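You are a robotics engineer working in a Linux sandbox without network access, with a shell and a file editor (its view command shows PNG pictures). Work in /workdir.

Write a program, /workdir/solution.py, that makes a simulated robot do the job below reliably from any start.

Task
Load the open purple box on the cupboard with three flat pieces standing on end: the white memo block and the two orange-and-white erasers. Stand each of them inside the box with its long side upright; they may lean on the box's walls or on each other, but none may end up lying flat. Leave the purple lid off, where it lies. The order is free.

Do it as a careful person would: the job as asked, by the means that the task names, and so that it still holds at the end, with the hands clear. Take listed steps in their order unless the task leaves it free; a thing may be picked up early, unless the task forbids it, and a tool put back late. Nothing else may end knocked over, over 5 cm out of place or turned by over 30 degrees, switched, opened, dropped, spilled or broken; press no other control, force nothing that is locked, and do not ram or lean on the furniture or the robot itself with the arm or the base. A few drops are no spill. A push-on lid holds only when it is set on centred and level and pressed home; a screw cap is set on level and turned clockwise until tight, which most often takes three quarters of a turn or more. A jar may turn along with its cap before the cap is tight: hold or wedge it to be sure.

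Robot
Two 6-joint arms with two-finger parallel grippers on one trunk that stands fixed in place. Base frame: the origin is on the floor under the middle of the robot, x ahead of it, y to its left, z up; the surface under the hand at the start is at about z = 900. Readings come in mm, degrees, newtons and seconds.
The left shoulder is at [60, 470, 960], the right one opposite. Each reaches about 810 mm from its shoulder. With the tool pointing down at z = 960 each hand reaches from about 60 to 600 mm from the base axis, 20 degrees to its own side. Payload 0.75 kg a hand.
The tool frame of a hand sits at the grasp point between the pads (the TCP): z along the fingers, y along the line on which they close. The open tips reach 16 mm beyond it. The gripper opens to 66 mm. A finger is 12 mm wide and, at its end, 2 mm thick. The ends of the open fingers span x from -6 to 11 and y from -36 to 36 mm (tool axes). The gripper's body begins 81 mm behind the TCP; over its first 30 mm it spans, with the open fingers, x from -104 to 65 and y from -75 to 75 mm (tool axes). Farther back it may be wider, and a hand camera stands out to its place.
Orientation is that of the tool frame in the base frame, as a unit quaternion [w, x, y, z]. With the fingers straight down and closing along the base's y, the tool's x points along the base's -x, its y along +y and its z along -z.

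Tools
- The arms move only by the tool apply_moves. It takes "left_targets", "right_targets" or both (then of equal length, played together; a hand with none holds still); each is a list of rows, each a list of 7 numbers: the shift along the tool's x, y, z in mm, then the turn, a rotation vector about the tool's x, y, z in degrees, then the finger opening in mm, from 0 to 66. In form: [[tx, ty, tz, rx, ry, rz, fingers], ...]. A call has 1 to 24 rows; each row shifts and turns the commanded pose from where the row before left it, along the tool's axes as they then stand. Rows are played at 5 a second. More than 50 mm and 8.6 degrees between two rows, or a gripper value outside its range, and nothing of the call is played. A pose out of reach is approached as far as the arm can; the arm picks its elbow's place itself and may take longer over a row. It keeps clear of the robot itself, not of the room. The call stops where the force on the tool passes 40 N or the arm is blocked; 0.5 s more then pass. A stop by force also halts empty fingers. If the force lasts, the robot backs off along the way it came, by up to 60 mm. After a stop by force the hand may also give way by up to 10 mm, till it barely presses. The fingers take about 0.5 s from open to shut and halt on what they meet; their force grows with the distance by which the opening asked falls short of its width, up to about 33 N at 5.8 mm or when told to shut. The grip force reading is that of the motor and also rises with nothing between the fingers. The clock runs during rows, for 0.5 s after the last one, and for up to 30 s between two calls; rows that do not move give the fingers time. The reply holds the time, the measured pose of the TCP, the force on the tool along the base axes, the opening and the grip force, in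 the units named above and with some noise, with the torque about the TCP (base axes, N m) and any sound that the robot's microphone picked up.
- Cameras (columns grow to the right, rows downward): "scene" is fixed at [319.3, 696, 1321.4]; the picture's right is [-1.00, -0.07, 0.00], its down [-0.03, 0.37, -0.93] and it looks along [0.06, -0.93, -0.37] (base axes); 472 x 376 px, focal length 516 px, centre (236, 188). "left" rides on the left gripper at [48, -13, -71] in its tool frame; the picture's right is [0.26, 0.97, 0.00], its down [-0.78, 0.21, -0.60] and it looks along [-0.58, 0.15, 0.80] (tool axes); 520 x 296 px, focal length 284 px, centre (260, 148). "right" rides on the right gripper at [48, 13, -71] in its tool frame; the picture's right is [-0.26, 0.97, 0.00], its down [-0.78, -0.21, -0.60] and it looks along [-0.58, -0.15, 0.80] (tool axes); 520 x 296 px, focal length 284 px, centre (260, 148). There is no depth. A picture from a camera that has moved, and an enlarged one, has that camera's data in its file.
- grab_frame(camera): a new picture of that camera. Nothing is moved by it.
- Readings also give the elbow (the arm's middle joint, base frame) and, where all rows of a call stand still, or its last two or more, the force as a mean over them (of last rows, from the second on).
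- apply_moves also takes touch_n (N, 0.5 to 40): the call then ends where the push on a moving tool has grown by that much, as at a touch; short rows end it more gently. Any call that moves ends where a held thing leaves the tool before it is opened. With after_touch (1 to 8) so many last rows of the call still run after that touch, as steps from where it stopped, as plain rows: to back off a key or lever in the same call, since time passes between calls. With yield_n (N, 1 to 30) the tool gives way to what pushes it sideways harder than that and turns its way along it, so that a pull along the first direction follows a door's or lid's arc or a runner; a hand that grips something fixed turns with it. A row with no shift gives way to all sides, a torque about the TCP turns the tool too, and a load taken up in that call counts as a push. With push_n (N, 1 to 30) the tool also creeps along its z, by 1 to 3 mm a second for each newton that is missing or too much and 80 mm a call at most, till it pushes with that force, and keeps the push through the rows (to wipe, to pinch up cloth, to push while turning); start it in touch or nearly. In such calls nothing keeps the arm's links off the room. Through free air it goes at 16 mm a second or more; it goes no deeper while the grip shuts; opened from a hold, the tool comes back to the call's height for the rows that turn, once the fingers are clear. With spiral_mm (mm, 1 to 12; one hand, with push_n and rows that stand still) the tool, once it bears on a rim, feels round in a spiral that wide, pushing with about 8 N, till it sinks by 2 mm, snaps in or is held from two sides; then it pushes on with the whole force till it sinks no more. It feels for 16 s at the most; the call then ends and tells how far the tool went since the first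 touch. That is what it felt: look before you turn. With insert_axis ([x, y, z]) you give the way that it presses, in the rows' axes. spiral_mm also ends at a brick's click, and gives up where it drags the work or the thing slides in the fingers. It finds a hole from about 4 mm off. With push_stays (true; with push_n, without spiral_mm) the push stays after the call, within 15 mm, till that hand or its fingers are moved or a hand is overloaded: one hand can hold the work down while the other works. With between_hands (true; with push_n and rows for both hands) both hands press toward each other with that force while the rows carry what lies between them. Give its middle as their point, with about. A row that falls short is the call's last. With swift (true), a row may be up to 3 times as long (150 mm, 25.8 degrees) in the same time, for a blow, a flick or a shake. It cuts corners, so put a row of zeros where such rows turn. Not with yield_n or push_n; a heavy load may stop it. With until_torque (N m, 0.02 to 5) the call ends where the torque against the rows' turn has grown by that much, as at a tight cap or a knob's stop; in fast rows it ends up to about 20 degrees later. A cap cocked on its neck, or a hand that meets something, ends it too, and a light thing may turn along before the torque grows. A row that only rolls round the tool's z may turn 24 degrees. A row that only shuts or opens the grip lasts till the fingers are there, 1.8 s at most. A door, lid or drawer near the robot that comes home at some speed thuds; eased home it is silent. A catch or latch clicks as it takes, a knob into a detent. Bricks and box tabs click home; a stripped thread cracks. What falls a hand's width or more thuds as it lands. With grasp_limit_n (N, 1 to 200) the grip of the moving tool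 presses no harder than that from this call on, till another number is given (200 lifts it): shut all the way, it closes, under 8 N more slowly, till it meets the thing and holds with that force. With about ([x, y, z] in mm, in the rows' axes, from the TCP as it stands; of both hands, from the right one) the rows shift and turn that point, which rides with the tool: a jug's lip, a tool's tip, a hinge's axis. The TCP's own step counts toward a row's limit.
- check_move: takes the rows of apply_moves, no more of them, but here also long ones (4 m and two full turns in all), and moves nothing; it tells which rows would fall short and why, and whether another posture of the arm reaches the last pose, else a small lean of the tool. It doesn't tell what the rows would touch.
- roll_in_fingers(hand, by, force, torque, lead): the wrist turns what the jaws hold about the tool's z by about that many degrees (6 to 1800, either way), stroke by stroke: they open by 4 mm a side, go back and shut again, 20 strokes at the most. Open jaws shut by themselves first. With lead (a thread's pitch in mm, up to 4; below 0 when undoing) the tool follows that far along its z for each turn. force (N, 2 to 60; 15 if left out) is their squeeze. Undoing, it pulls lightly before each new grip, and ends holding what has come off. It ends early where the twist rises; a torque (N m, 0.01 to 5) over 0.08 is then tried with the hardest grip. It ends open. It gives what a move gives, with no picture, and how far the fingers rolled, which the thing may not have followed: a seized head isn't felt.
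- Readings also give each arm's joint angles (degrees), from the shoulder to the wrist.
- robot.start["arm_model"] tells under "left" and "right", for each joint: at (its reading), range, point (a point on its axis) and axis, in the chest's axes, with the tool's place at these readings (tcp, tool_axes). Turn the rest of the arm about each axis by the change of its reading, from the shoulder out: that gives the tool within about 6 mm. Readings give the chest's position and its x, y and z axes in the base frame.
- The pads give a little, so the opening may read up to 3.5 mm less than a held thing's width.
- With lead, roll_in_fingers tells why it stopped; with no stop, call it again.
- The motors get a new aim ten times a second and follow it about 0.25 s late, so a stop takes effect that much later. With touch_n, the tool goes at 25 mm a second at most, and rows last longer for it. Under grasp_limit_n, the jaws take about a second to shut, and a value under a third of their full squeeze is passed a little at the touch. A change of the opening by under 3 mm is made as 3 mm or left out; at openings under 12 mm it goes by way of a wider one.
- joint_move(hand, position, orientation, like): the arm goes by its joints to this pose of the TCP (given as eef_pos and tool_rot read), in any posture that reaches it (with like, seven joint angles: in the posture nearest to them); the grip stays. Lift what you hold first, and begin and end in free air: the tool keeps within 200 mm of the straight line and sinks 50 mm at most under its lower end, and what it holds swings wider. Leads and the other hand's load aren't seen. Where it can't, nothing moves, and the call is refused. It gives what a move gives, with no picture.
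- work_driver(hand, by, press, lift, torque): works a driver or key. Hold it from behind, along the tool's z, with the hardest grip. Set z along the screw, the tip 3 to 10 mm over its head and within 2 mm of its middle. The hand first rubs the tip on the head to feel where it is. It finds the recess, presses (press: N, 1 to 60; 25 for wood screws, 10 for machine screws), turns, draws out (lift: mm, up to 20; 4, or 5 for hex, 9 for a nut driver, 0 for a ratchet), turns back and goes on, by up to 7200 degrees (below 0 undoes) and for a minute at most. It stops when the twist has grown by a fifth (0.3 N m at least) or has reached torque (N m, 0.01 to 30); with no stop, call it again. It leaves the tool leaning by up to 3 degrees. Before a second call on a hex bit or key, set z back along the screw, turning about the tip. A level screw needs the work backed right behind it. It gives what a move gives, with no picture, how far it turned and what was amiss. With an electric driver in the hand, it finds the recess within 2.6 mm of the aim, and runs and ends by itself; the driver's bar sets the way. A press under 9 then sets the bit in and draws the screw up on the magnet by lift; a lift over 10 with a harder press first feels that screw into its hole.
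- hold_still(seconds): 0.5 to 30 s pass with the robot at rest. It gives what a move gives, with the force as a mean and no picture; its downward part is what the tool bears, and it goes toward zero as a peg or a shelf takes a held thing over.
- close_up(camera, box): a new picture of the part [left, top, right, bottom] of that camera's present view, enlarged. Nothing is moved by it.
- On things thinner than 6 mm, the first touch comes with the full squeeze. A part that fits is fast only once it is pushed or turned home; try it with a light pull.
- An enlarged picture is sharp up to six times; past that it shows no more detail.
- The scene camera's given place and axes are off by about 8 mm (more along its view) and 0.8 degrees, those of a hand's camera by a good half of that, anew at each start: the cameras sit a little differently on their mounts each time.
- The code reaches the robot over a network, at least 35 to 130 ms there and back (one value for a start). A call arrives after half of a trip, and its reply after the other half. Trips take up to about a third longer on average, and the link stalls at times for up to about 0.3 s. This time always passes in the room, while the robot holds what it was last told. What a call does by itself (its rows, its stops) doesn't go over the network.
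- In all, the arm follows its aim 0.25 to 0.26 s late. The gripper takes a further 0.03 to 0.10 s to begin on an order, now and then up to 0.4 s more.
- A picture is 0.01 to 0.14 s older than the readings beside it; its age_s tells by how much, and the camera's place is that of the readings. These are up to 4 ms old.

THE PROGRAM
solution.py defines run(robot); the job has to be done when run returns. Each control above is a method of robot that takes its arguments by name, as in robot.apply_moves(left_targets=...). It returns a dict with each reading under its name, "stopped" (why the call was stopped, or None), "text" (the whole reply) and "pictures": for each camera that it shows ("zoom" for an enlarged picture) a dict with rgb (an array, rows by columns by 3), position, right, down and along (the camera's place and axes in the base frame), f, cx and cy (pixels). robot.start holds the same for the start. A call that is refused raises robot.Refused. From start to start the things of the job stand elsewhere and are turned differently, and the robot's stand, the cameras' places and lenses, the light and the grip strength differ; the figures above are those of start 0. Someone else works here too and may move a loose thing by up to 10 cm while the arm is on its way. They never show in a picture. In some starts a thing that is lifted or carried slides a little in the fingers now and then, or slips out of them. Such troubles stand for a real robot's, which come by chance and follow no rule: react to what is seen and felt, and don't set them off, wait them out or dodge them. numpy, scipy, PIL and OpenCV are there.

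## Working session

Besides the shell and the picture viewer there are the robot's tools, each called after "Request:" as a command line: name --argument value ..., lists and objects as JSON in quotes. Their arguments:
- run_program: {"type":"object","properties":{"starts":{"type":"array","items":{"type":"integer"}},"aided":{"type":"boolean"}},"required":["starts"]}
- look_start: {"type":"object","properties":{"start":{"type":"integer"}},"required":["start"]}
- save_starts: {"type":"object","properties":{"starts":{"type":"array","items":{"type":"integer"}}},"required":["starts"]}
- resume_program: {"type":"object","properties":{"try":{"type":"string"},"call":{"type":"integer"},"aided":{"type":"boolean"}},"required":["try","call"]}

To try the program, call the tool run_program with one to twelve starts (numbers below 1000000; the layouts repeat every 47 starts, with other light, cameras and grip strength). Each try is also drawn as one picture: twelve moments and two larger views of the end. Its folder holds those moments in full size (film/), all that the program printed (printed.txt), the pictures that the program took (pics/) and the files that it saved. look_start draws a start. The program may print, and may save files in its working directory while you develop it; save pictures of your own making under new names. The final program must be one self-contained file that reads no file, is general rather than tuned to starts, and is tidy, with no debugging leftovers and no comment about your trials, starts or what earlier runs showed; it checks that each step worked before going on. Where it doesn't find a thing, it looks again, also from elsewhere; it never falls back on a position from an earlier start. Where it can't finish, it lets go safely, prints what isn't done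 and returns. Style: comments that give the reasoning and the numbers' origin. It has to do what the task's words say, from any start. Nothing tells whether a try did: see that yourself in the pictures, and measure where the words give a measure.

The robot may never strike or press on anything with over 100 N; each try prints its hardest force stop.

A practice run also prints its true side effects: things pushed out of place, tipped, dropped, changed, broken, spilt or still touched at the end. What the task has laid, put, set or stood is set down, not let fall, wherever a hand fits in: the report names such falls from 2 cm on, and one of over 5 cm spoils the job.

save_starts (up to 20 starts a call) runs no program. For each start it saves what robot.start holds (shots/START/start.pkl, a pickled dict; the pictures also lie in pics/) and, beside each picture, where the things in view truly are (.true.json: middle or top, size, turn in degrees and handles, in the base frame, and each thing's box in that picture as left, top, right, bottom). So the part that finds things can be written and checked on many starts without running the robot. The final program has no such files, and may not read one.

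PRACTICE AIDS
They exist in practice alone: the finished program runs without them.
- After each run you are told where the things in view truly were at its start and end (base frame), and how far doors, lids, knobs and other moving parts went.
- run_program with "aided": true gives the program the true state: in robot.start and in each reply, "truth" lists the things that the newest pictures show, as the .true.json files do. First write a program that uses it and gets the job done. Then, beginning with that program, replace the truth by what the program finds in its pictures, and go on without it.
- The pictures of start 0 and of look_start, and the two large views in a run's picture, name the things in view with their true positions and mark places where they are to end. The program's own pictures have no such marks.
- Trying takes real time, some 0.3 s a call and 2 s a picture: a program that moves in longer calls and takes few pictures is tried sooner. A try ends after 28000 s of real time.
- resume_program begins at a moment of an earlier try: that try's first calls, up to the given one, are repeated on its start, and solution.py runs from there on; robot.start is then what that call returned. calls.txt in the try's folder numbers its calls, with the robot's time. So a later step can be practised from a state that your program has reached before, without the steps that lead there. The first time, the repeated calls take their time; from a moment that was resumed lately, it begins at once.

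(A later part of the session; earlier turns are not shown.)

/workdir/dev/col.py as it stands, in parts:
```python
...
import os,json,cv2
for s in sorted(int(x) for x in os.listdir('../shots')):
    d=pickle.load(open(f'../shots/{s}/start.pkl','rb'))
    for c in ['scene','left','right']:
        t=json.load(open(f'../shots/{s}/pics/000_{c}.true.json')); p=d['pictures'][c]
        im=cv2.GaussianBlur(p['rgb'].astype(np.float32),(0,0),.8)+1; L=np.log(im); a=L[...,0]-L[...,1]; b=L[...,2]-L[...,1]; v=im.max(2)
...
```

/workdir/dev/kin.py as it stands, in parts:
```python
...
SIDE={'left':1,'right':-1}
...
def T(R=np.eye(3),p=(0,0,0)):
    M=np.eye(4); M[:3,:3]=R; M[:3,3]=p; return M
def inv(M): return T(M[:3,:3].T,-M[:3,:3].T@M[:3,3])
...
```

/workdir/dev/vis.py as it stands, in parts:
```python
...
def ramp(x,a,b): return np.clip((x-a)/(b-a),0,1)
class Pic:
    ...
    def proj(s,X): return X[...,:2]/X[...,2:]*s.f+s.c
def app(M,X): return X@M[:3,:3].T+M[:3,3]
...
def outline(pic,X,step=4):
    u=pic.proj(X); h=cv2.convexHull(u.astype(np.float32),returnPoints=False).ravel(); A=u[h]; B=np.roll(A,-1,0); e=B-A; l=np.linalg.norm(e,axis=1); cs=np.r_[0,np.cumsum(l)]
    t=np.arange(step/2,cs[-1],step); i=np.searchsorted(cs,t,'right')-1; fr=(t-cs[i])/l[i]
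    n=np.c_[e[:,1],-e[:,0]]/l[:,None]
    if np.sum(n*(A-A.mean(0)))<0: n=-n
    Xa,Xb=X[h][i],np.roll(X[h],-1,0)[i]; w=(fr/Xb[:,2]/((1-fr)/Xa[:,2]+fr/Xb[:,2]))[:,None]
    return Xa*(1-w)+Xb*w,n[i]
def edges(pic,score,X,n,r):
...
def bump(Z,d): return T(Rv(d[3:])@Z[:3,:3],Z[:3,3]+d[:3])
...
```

View /workdir/pics/fit_004_start0.png

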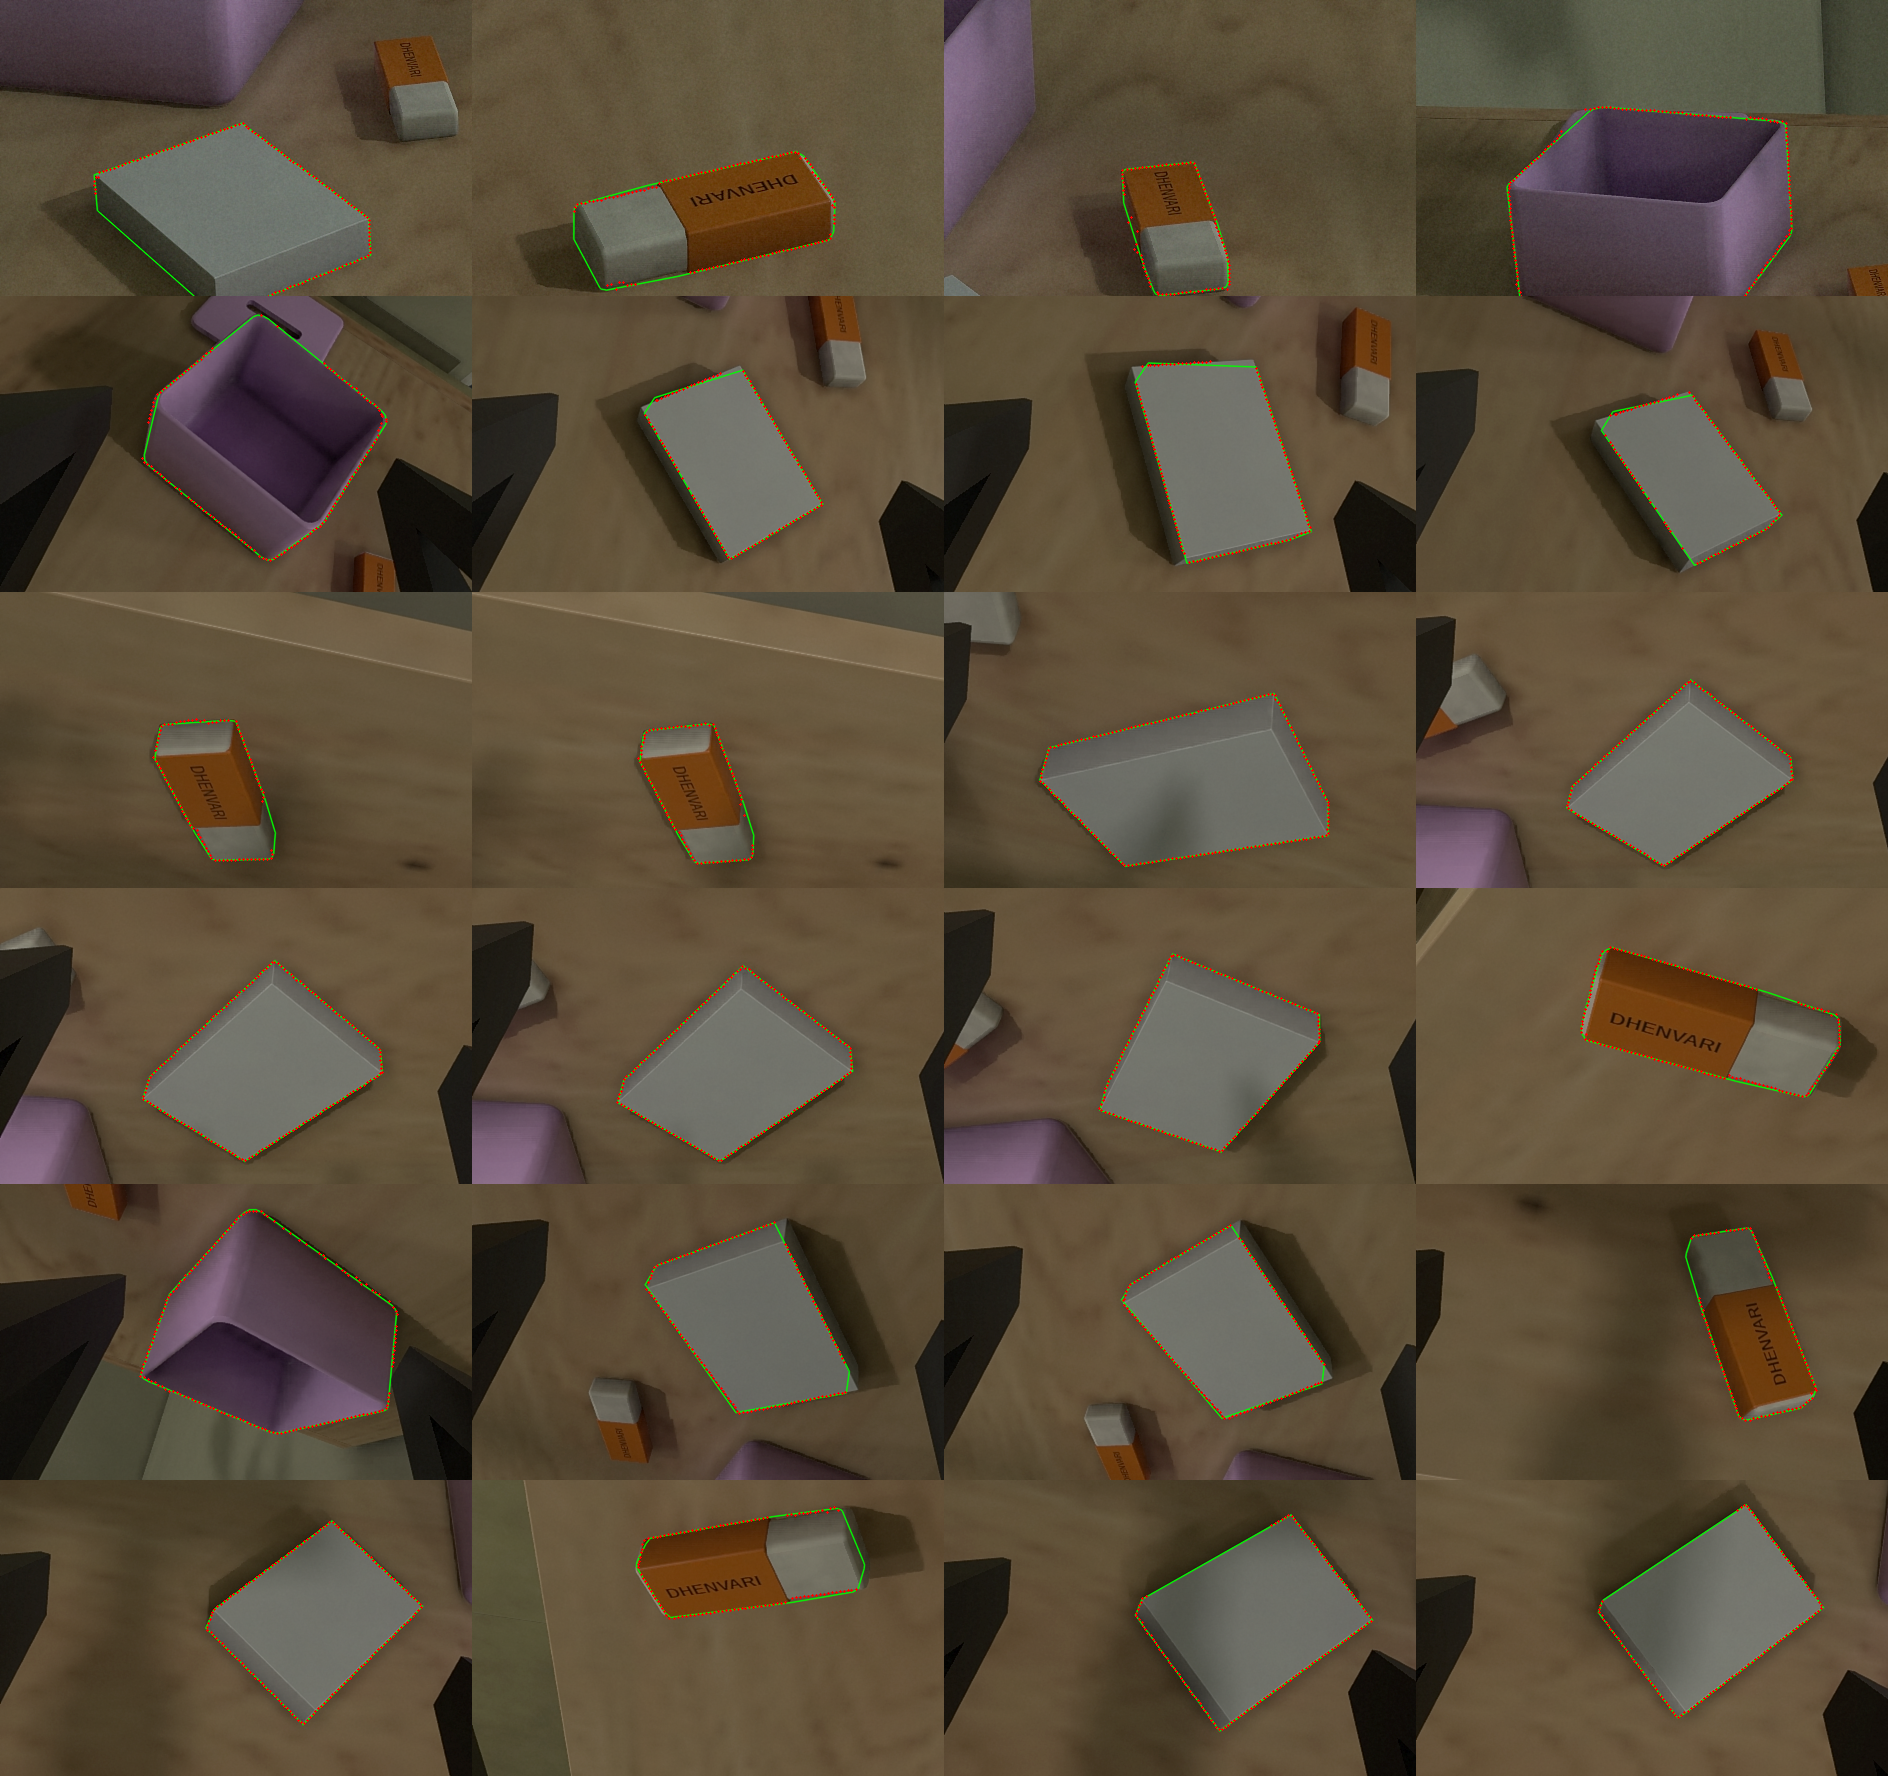

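```bash
cd /workdir/dev && cat > feat.py <<'EOF'
from vis import *
import sys
rows=[]
for run,idx in [('004_start0',[7,9,31,37]),('004_start11',[15,17,43]),('004_start13',[0,9,21])]:
    L=pickle.load(open(f'../runs/{run}/log.pkl','rb'))
    L2=[i for i,l in enumerate(L) if l['zoom'] is not None and l['tag']!='fingers' and l['tag']['name']=='memo block']
    for i in L2[1:12:4]:
        pic=Pic(L[i]['pic'],Pic(L[i-1]['pic']).cast)
        w=cv2.applyColorMap((ramp(pic.b-pic.a,-.9,.1)*255).astype(np.uint8),cv2.COLORMAP_JET)
        v=cv2.applyColorMap((ramp(pic.v,0,1.5)*255).astype(np.uint8),cv2.COLORMAP_JET)
        rows.append(np.hstack([(pic.im[:,:,::-1]*1.5).clip(0,255).astype(np.uint8),w,v]))
cv2.imwrite('../pics/t.png',cv2.resize(np.vstack(rows),None,fx=.7,fy=.7,interpolation=cv2.INTER_AREA))
EOF
python3 feat.py
```

```text
(no output)
```

View /workdir/pics/t.png

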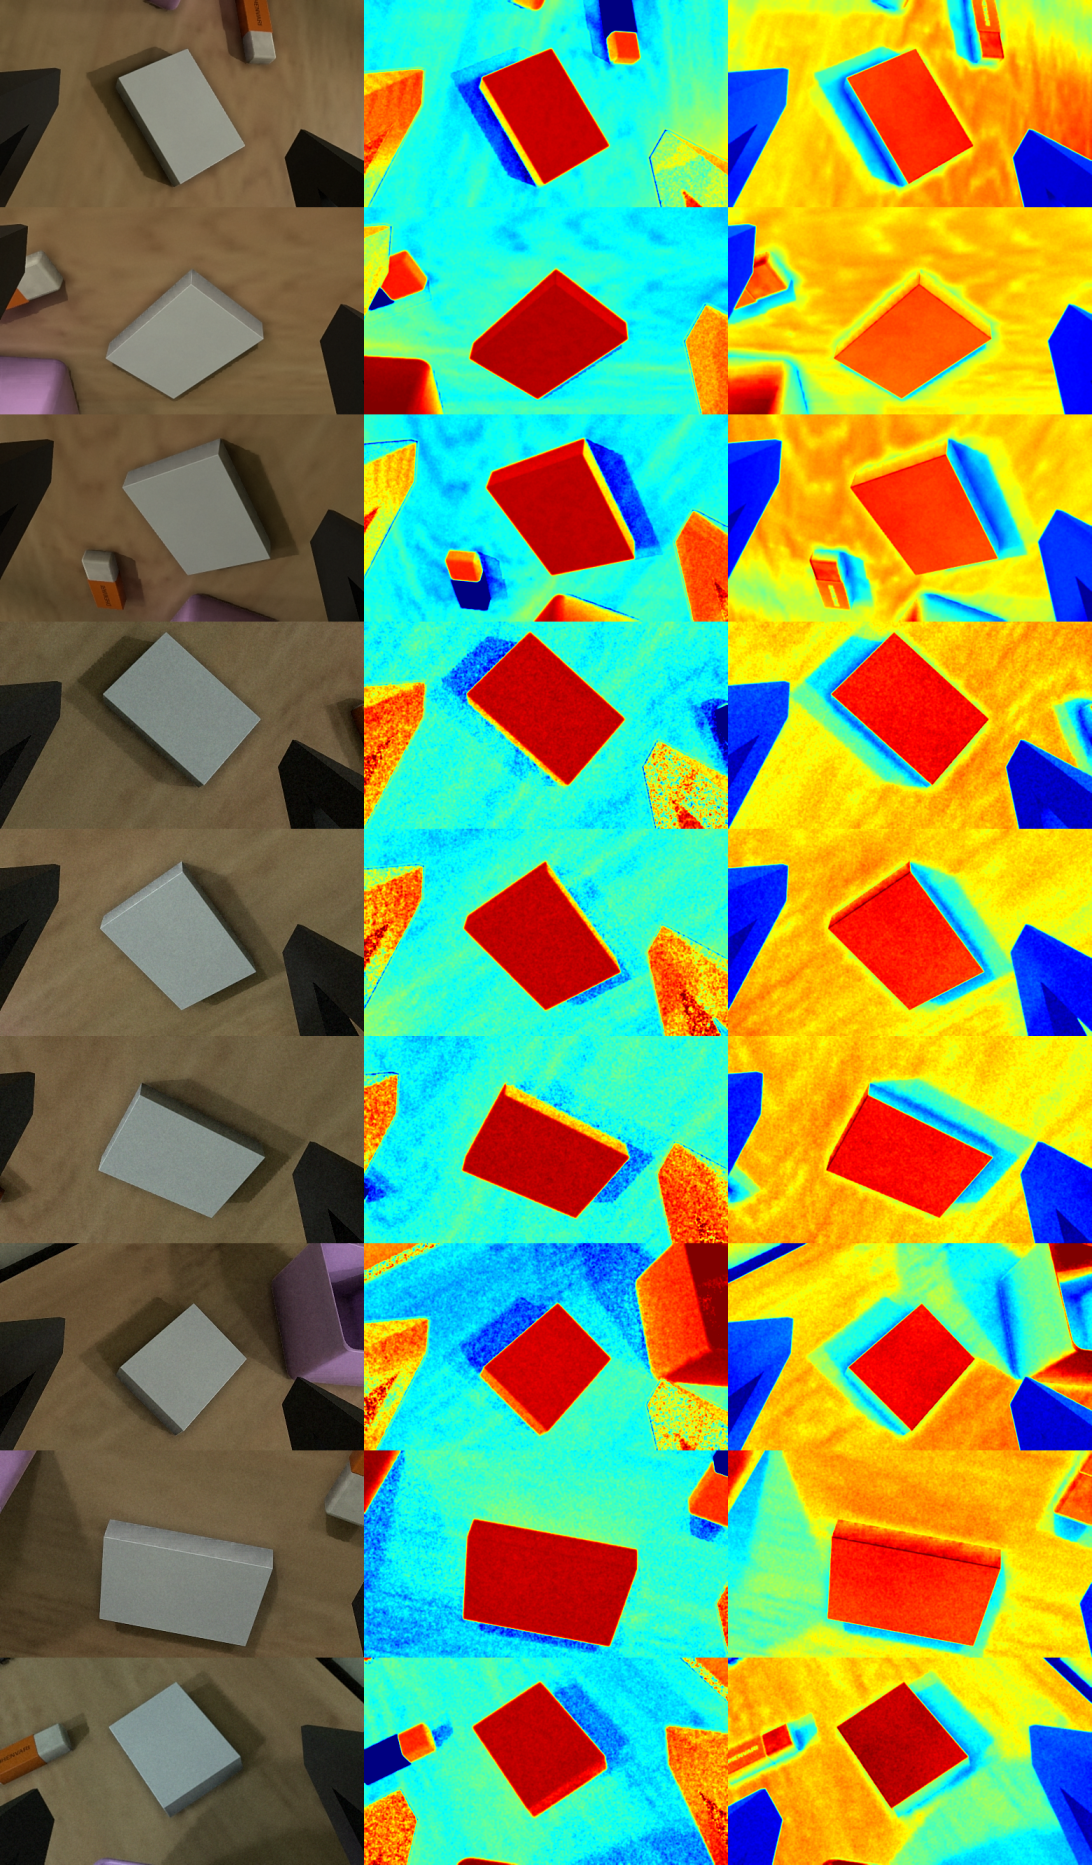

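```bash
cd /workdir/dev && cat > fv.py <<'EOF'
from vis import *
L=pickle.load(open('../runs/004_start0/log.pkl','rb'))
F=[l for l in L if l['tag']=='fingers']
ims=[(255*(l['pic']['rgb'][:,:,::-1]/255)**.5).astype(np.uint8) for l in F]
for l in F: print(l['cam'],l['state'][l['cam']+'_opening'],l['pic']['f'],l['pic']['cx'],l['pic']['cy'])
cv2.imwrite('../pics/t.png',cv2.resize(np.vstack([np.hstack(ims[i:i+2]) for i in range(0,8,2)]),None,fx=1.5,fy=1.5,interpolation=cv2.INTER_CUBIC))
EOF
python3 fv.py
```

```text
left 66.1 283.8 260.0 148.0
left 66.1 567.7 260.0 236.0
left 44.1 283.8 260.0 148.0
left 44.1 567.7 260.0 236.0
left 22.0 283.8 260.0 148.0
left 22.0 567.7 260.0 236.0
right 66.1 283.8 260.0 148.0
right 66.1 567.7 260.0 236.0
right 44.1 283.8 260.0 148.0
right 44.1 567.7 260.0 236.0
right 22.0 283.8 260.0 148.0
right 22.0 567.7 260.0 236.0
```

View /workdir/pics/t.png

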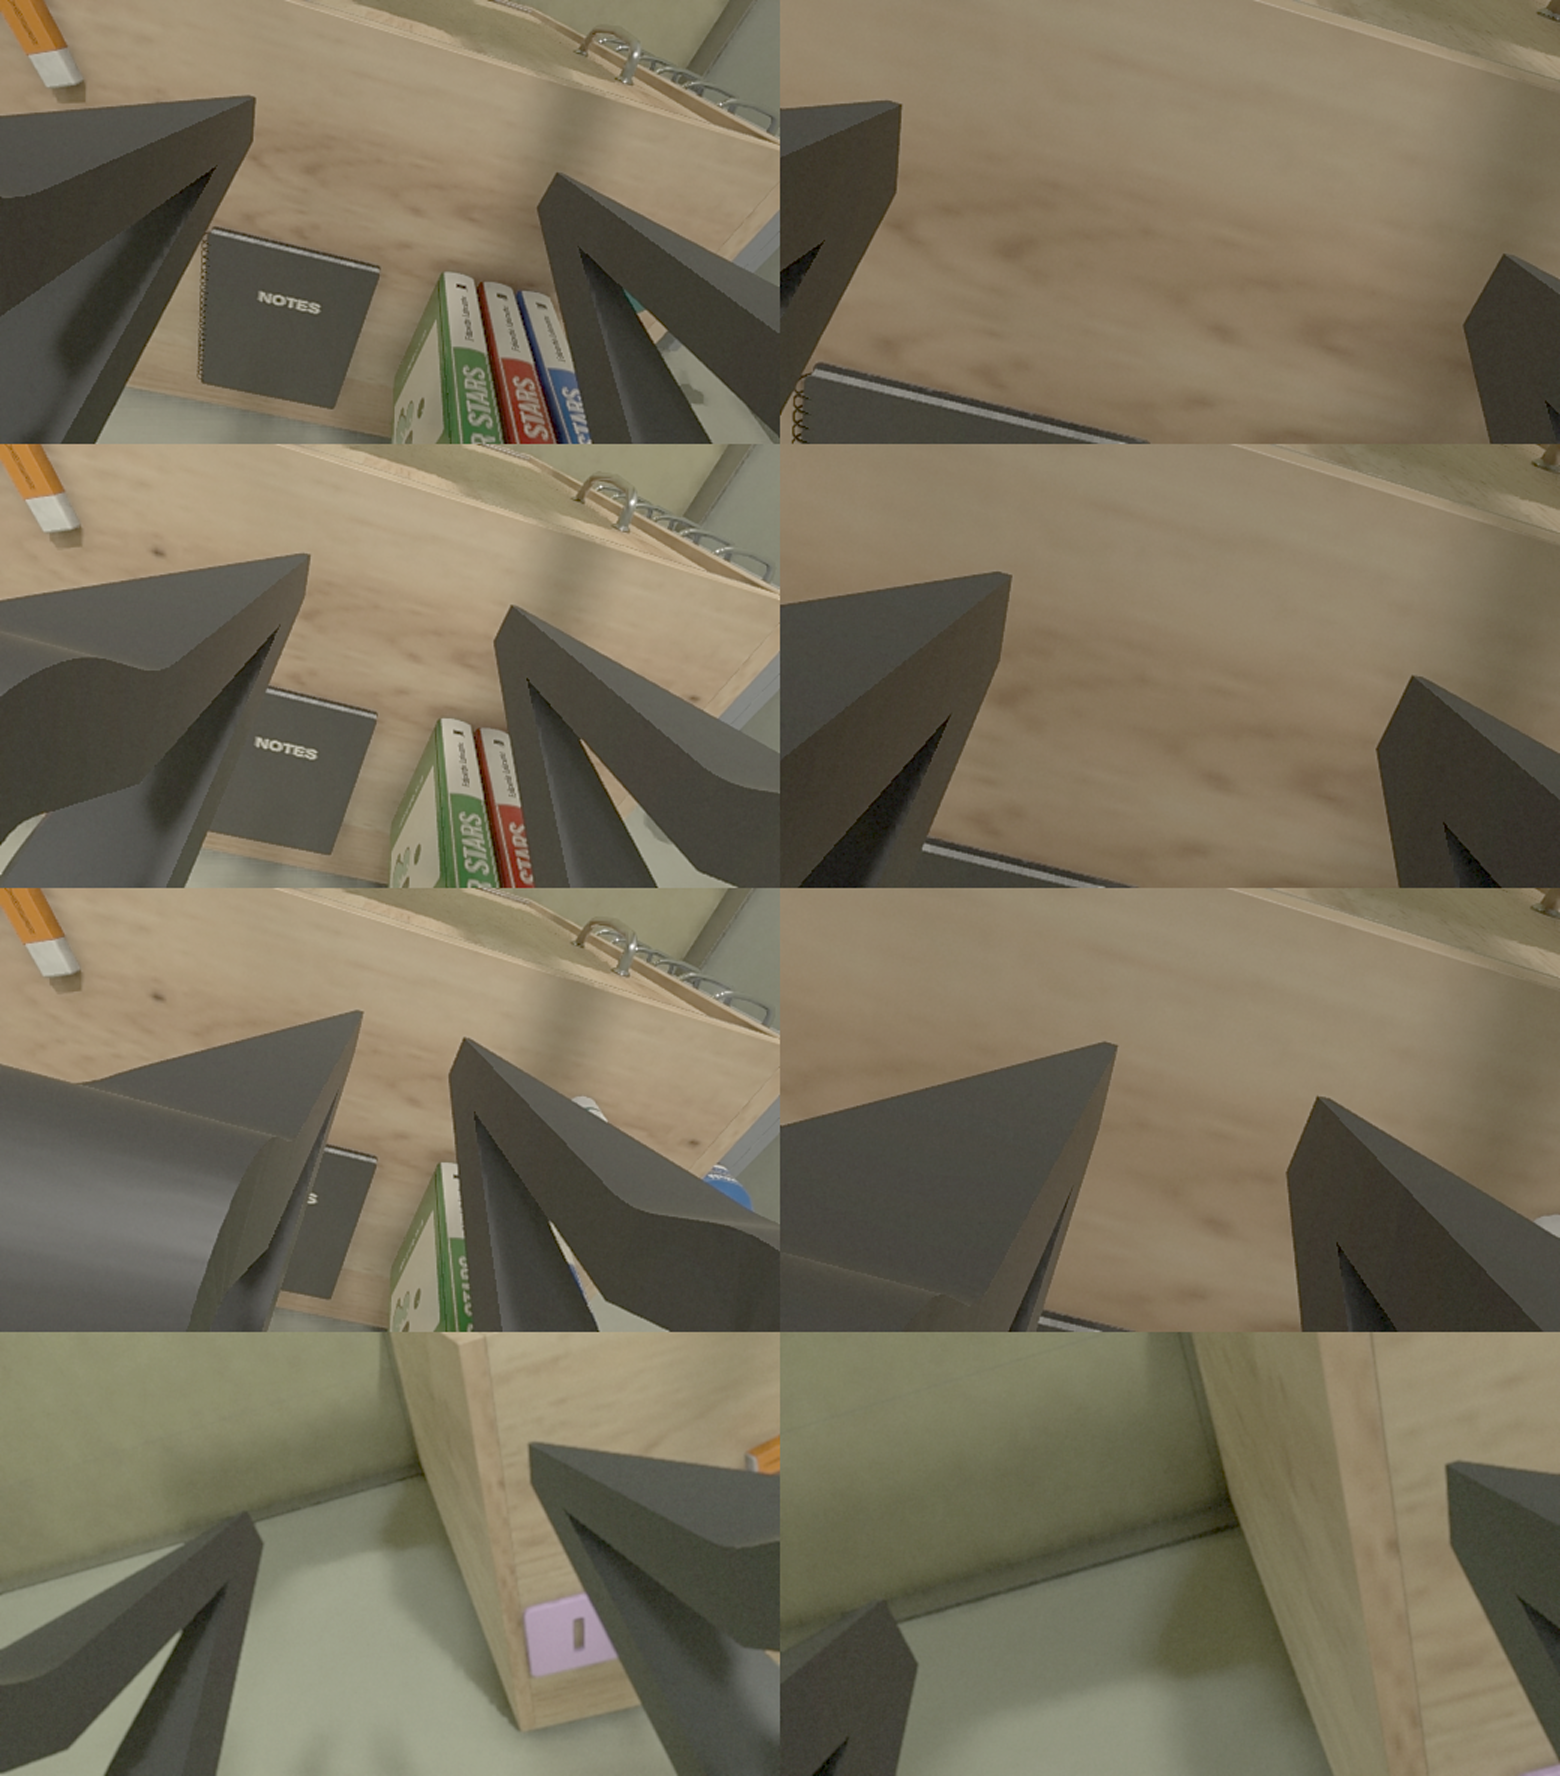

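```bash
cd /workdir/dev && cat > ffit.py <<'EOF'
from vis import *
import os
from scipy.optimize import least_squares
def nominal(h):
    s=SIDE[h]; R=np.array([[.2566*s,.9665,0],[-.7754,.2059*s,-.597],[-.577,.1532*s,.8022]]).T; U,_,V=np.linalg.svd(R); return T(U@V,[48.1,-12.9*s,-71.4])
def finger(sg,o,p):
    xc,w0,w1,t0,t1,e,si,xs=p; V=[]
    for sx in(-1,1):
        V+=[(xc+sx*w0,sg*(o/2+e),16),(xc+sx*w0,sg*(o/2+e+t0),16),(xc+xs+sx*w1,sg*(o/2+e+si),-30),(xc+xs+sx*w1,sg*(o/2+e+t1),-30)]
    return np.array(V)
P0=np.array([2.5,5.5,16,2,20,0,0,0.])
sets=[]
for run in ['004_start0','004_start11','004_start13']:
    L=pickle.load(open(f'../runs/{run}/log.pkl','rb'))
    for h in SIDE: sets.append((run,h,[(Pic(l['pic']),l['state'][h+'_opening']) for l in L if l['tag']=='fingers' and l['cam']==h]))
for s in sorted(int(x) for x in os.listdir('../shots')):
    d=pickle.load(open(f'../shots/{s}/start.pkl','rb'))
    for h in SIDE: sets.append((s,h,[(Pic(d['pictures'][h]),d[h+'_opening'])]))
for _,_,ps in sets:
    for pic,o in ps:
        pic.fing=ramp(pic.v,.62,.38).astype(np.float32); pic.dark=pic.dark*0
def meas(h,ps,m,p,r):
    out=[]; Z=inv(bump(nominal(h),m))
    for pic,o in ps:
        for sg in(-1,1):
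            X,n=outline(pic,app(Z,finger(sg,o,p))); k=app(inv(Z),X)[:,2]>-18; X,n=X[k],n[k]; e,g=edges(pic,pic.fing,X,n,r); out.append((pic,o,sg,e[g]))
    return out
def sdist(u,e):
    A=cv2.convexHull(u.astype(np.float32),returnPoints=False).ravel(); A=u[A]; d=np.roll(A,-1,0)-A; n=np.c_[d[:,1],-d[:,0]]/np.linalg.norm(d,axis=1)[:,None]
    if np.sum(n*(A-A.mean(0)))<0: n=-n
    return (e@n.T-(n*A).sum(1)).max(1)
def res(h,ms,m,p):
    Z=inv(bump(nominal(h),m)); return np.concatenate([sdist(pic.proj(app(Z,finger(sg,o,p))),e) for pic,o,sg,e in ms if len(e)])
M=np.zeros((len(sets),6)); p=P0.copy(); sig=np.array([3,3,3,.5,.5,.5])
for it,r in enumerate([25,20,12,8,5,3,3,2]):
    H=np.zeros((8,8)); g=np.zeros(8); keep=[]
    for i,(nm,h,ps) in enumerate(sets):
        ms=meas(h,ps,M[i],p,r); r0=res(h,ms,M[i],p); w=1/(1+(r0/max(.4,r/4))**2)/.3**2*.1/max(1,r/3)**2
        Jm=np.array([(res(h,ms,M[i]+1e-3*e,p)-r0)/1e-3 for e in np.eye(6)]).T; Jp=np.array([(res(h,ms,M[i],p+1e-3*e)-r0)/1e-3 for e in np.eye(8)]).T
        A=Jm.T@(Jm*w[:,None])+np.diag(1/sig**2); B=Jm.T@(Jp*w[:,None]); a=-Jm.T@(w*r0)-M[i]/sig**2
        H+=Jp.T@(Jp*w[:,None])-B.T@np.linalg.solve(A,B); g+=-Jp.T@(w*r0)-B.T@np.linalg.solve(A,a); keep.append((A,B,a,np.median(np.abs(r0))))
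    dp=np.linalg.solve(H+np.eye(8)*.1,g); p+=dp
    for i,(A,B,a,_) in enumerate(keep): M[i]+=np.linalg.solve(A,a-B@dp)
    print(np.round(p,2),np.median([k[3] for k in keep]))
for i,(nm,h,ps) in enumerate(sets): print(nm,h,np.round(M[i],2),round(keep[i][3],2))
print(M.mean(0),M.std(0))
pickle.dump({(nm,h):bump(nominal(h),M[i]) for i,(nm,h,ps) in enumerate(sets)},open('mounts.pkl','wb'))
EOF
python3 ffit.py
```

```text
[ 3.01  4.73 16.83  2.96 18.27  0.31  1.64 -0.48] 7.294005705935854
[ 3.47  4.84 17.02  2.36 20.57  0.16  3.22 -2.17] 1.2036749050021065
[ 3.66  4.94 17.42  1.94 21.5   0.07  4.01 -3.05] 0.35887791216376286
[ 3.760e+00  4.960e+00  1.752e+01  1.810e+00  2.174e+01  1.000e-02
  4.220e+00 -3.260e+00] 0.16980747133493157
[ 3.88  4.98 17.59  1.76 21.85 -0.03  4.34 -3.38] 0.1298556737601606
[ 3.89  4.97 17.63  1.78 21.93 -0.06  4.4  -3.45] 0.11983390897511015
[ 3.92  4.97 17.64  1.79 21.97 -0.06  4.42 -3.49] 0.10458208993075857
[ 3.92  4.97 17.63  1.81 21.95 -0.07  4.4  -3.47] 0.10697910562156565
004_start0 left [-2.74 -1.96  4.39  0.18  0.1   0.04] 0.14
004_start0 right [ 2.78  1.16 -0.19  0.32 -0.05 -0.07] 0.17
004_start11 left [-1.31 -0.05  1.59 -0.19 -0.22  0.02] 0.22
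004_start11 right [ 7.8  -0.34  0.21  0.42 -0.11 -0.11] 0.2
004_start13 left [-1.78 -2.43  2.74 -0.02 -0.05 -0.14] 0.19
004_start13 right [ 1.33  4.38 -1.46 -0.1  -0.22 -0.74] 0.24
0 left [-2.76 -2.04  4.63  0.11  0.07  0.04] 0.08
0 right [ 2.65  1.07  0.16  0.29  0.01 -0.08] 0.08
1 left [-1.16 -1.66 -4.26 -0.03 -0.09  0.07] 0.12
1 right [-1.34  1.31  5.65  0.03  0.74 -0.29] 0.11
3 left [ 1.34  2.21  5.07  0.18  0.15 -0.52] 0.09
3 right [ 1.99 -1.14  0.99 -0.    0.37 -0.03] 0.07
4 left [ 5.66 -1.36  4.28  0.27  0.08  0.35] 0.09
4 right [-0.97  0.38  5.02 -0.18 -0.39 -0.06] 0.11
6 left [-1.16 -2.98  0.06  0.22  0.29  0.25] 0.1
6 right [-0.01  0.21  5.77 -0.39 -0.    0.28] 0.12
7 left [ 1.35 -1.22  6.98  0.03  0.25 -0.22] 0.07
7 right [-1.01 -2.23 -4.23  0.08  0.09  0.21] 0.09
8 left [ 0.2   0.85  1.49  0.37 -0.28 -0.21] 0.1
8 right [-1.15  3.39 -8.24  0.25 -0.41 -0.13] 0.11
9 left [ 0.98  0.29  2.22 -0.19  0.13  0.05] 0.11
9 right [-2.18 -5.13 -0.8   0.36 -0.04 -0.03] 0.14
10 left [ 3.4  -2.35 -1.26 -0.02 -0.02 -0.41] 0.12
10 right [-0.43  2.35  4.84 -0.17  0.42  0.53] 0.11
11 left [-1.44 -0.05  1.57 -0.19 -0.12  0.05] 0.14
11 right [ 7.67 -0.12  0.37  0.51 -0.05 -0.06] 0.06
12 left [-5.91 -0.77  8.32  0.03 -0.09  0.38] 0.1
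12 right [-0.53  3.32  0.6   0.13 -0.01  0.01] 0.21
13 left [-1.81 -2.25  2.7   0.03  0.   -0.05] 0.13
13 right [ 1.15  4.67 -1.18  0.06 -0.14 -0.67] 0.1
15 left [ 0.22  4.    2.54 -0.2  -0.2  -0.03] 0.09
15 right [-2.66 -2.6  -1.43 -0.16 -0.    0.  ] 0.1
16 left [-3.7  -1.52 -1.95 -0.4  -0.09 -0.08] 0.15
16 right [ 0.59 -2.36 -2.69  0.09  0.31  0.19] 0.1
17 left [-4.81  3.6   5.99 -0.34  0.23 -0.13] 0.12
17 right [ 2.14  4.69 -1.89 -0.08 -0.06  0.23] 0.08
18 left [ 6.82 -1.94 -3.84  0.03  0.12  0.15] 0.1
18 right [ 0.21 -2.06  1.17  0.1   0.33 -0.06] 0.1
19 left [-5.3  -4.42  1.52 -0.32  0.28  0.42] 0.15
19 right [-4.11  5.27 -0.92  0.17 -0.05 -0.22] 0.1
[ 2.13386674e-04  3.39589311e-03  1.16381322e+00  3.14159836e-02
  3.22570647e-02 -2.62427210e-02] [3.17571668 2.611603   3.46022012 0.22174824 0.22395793 0.26271583]
```

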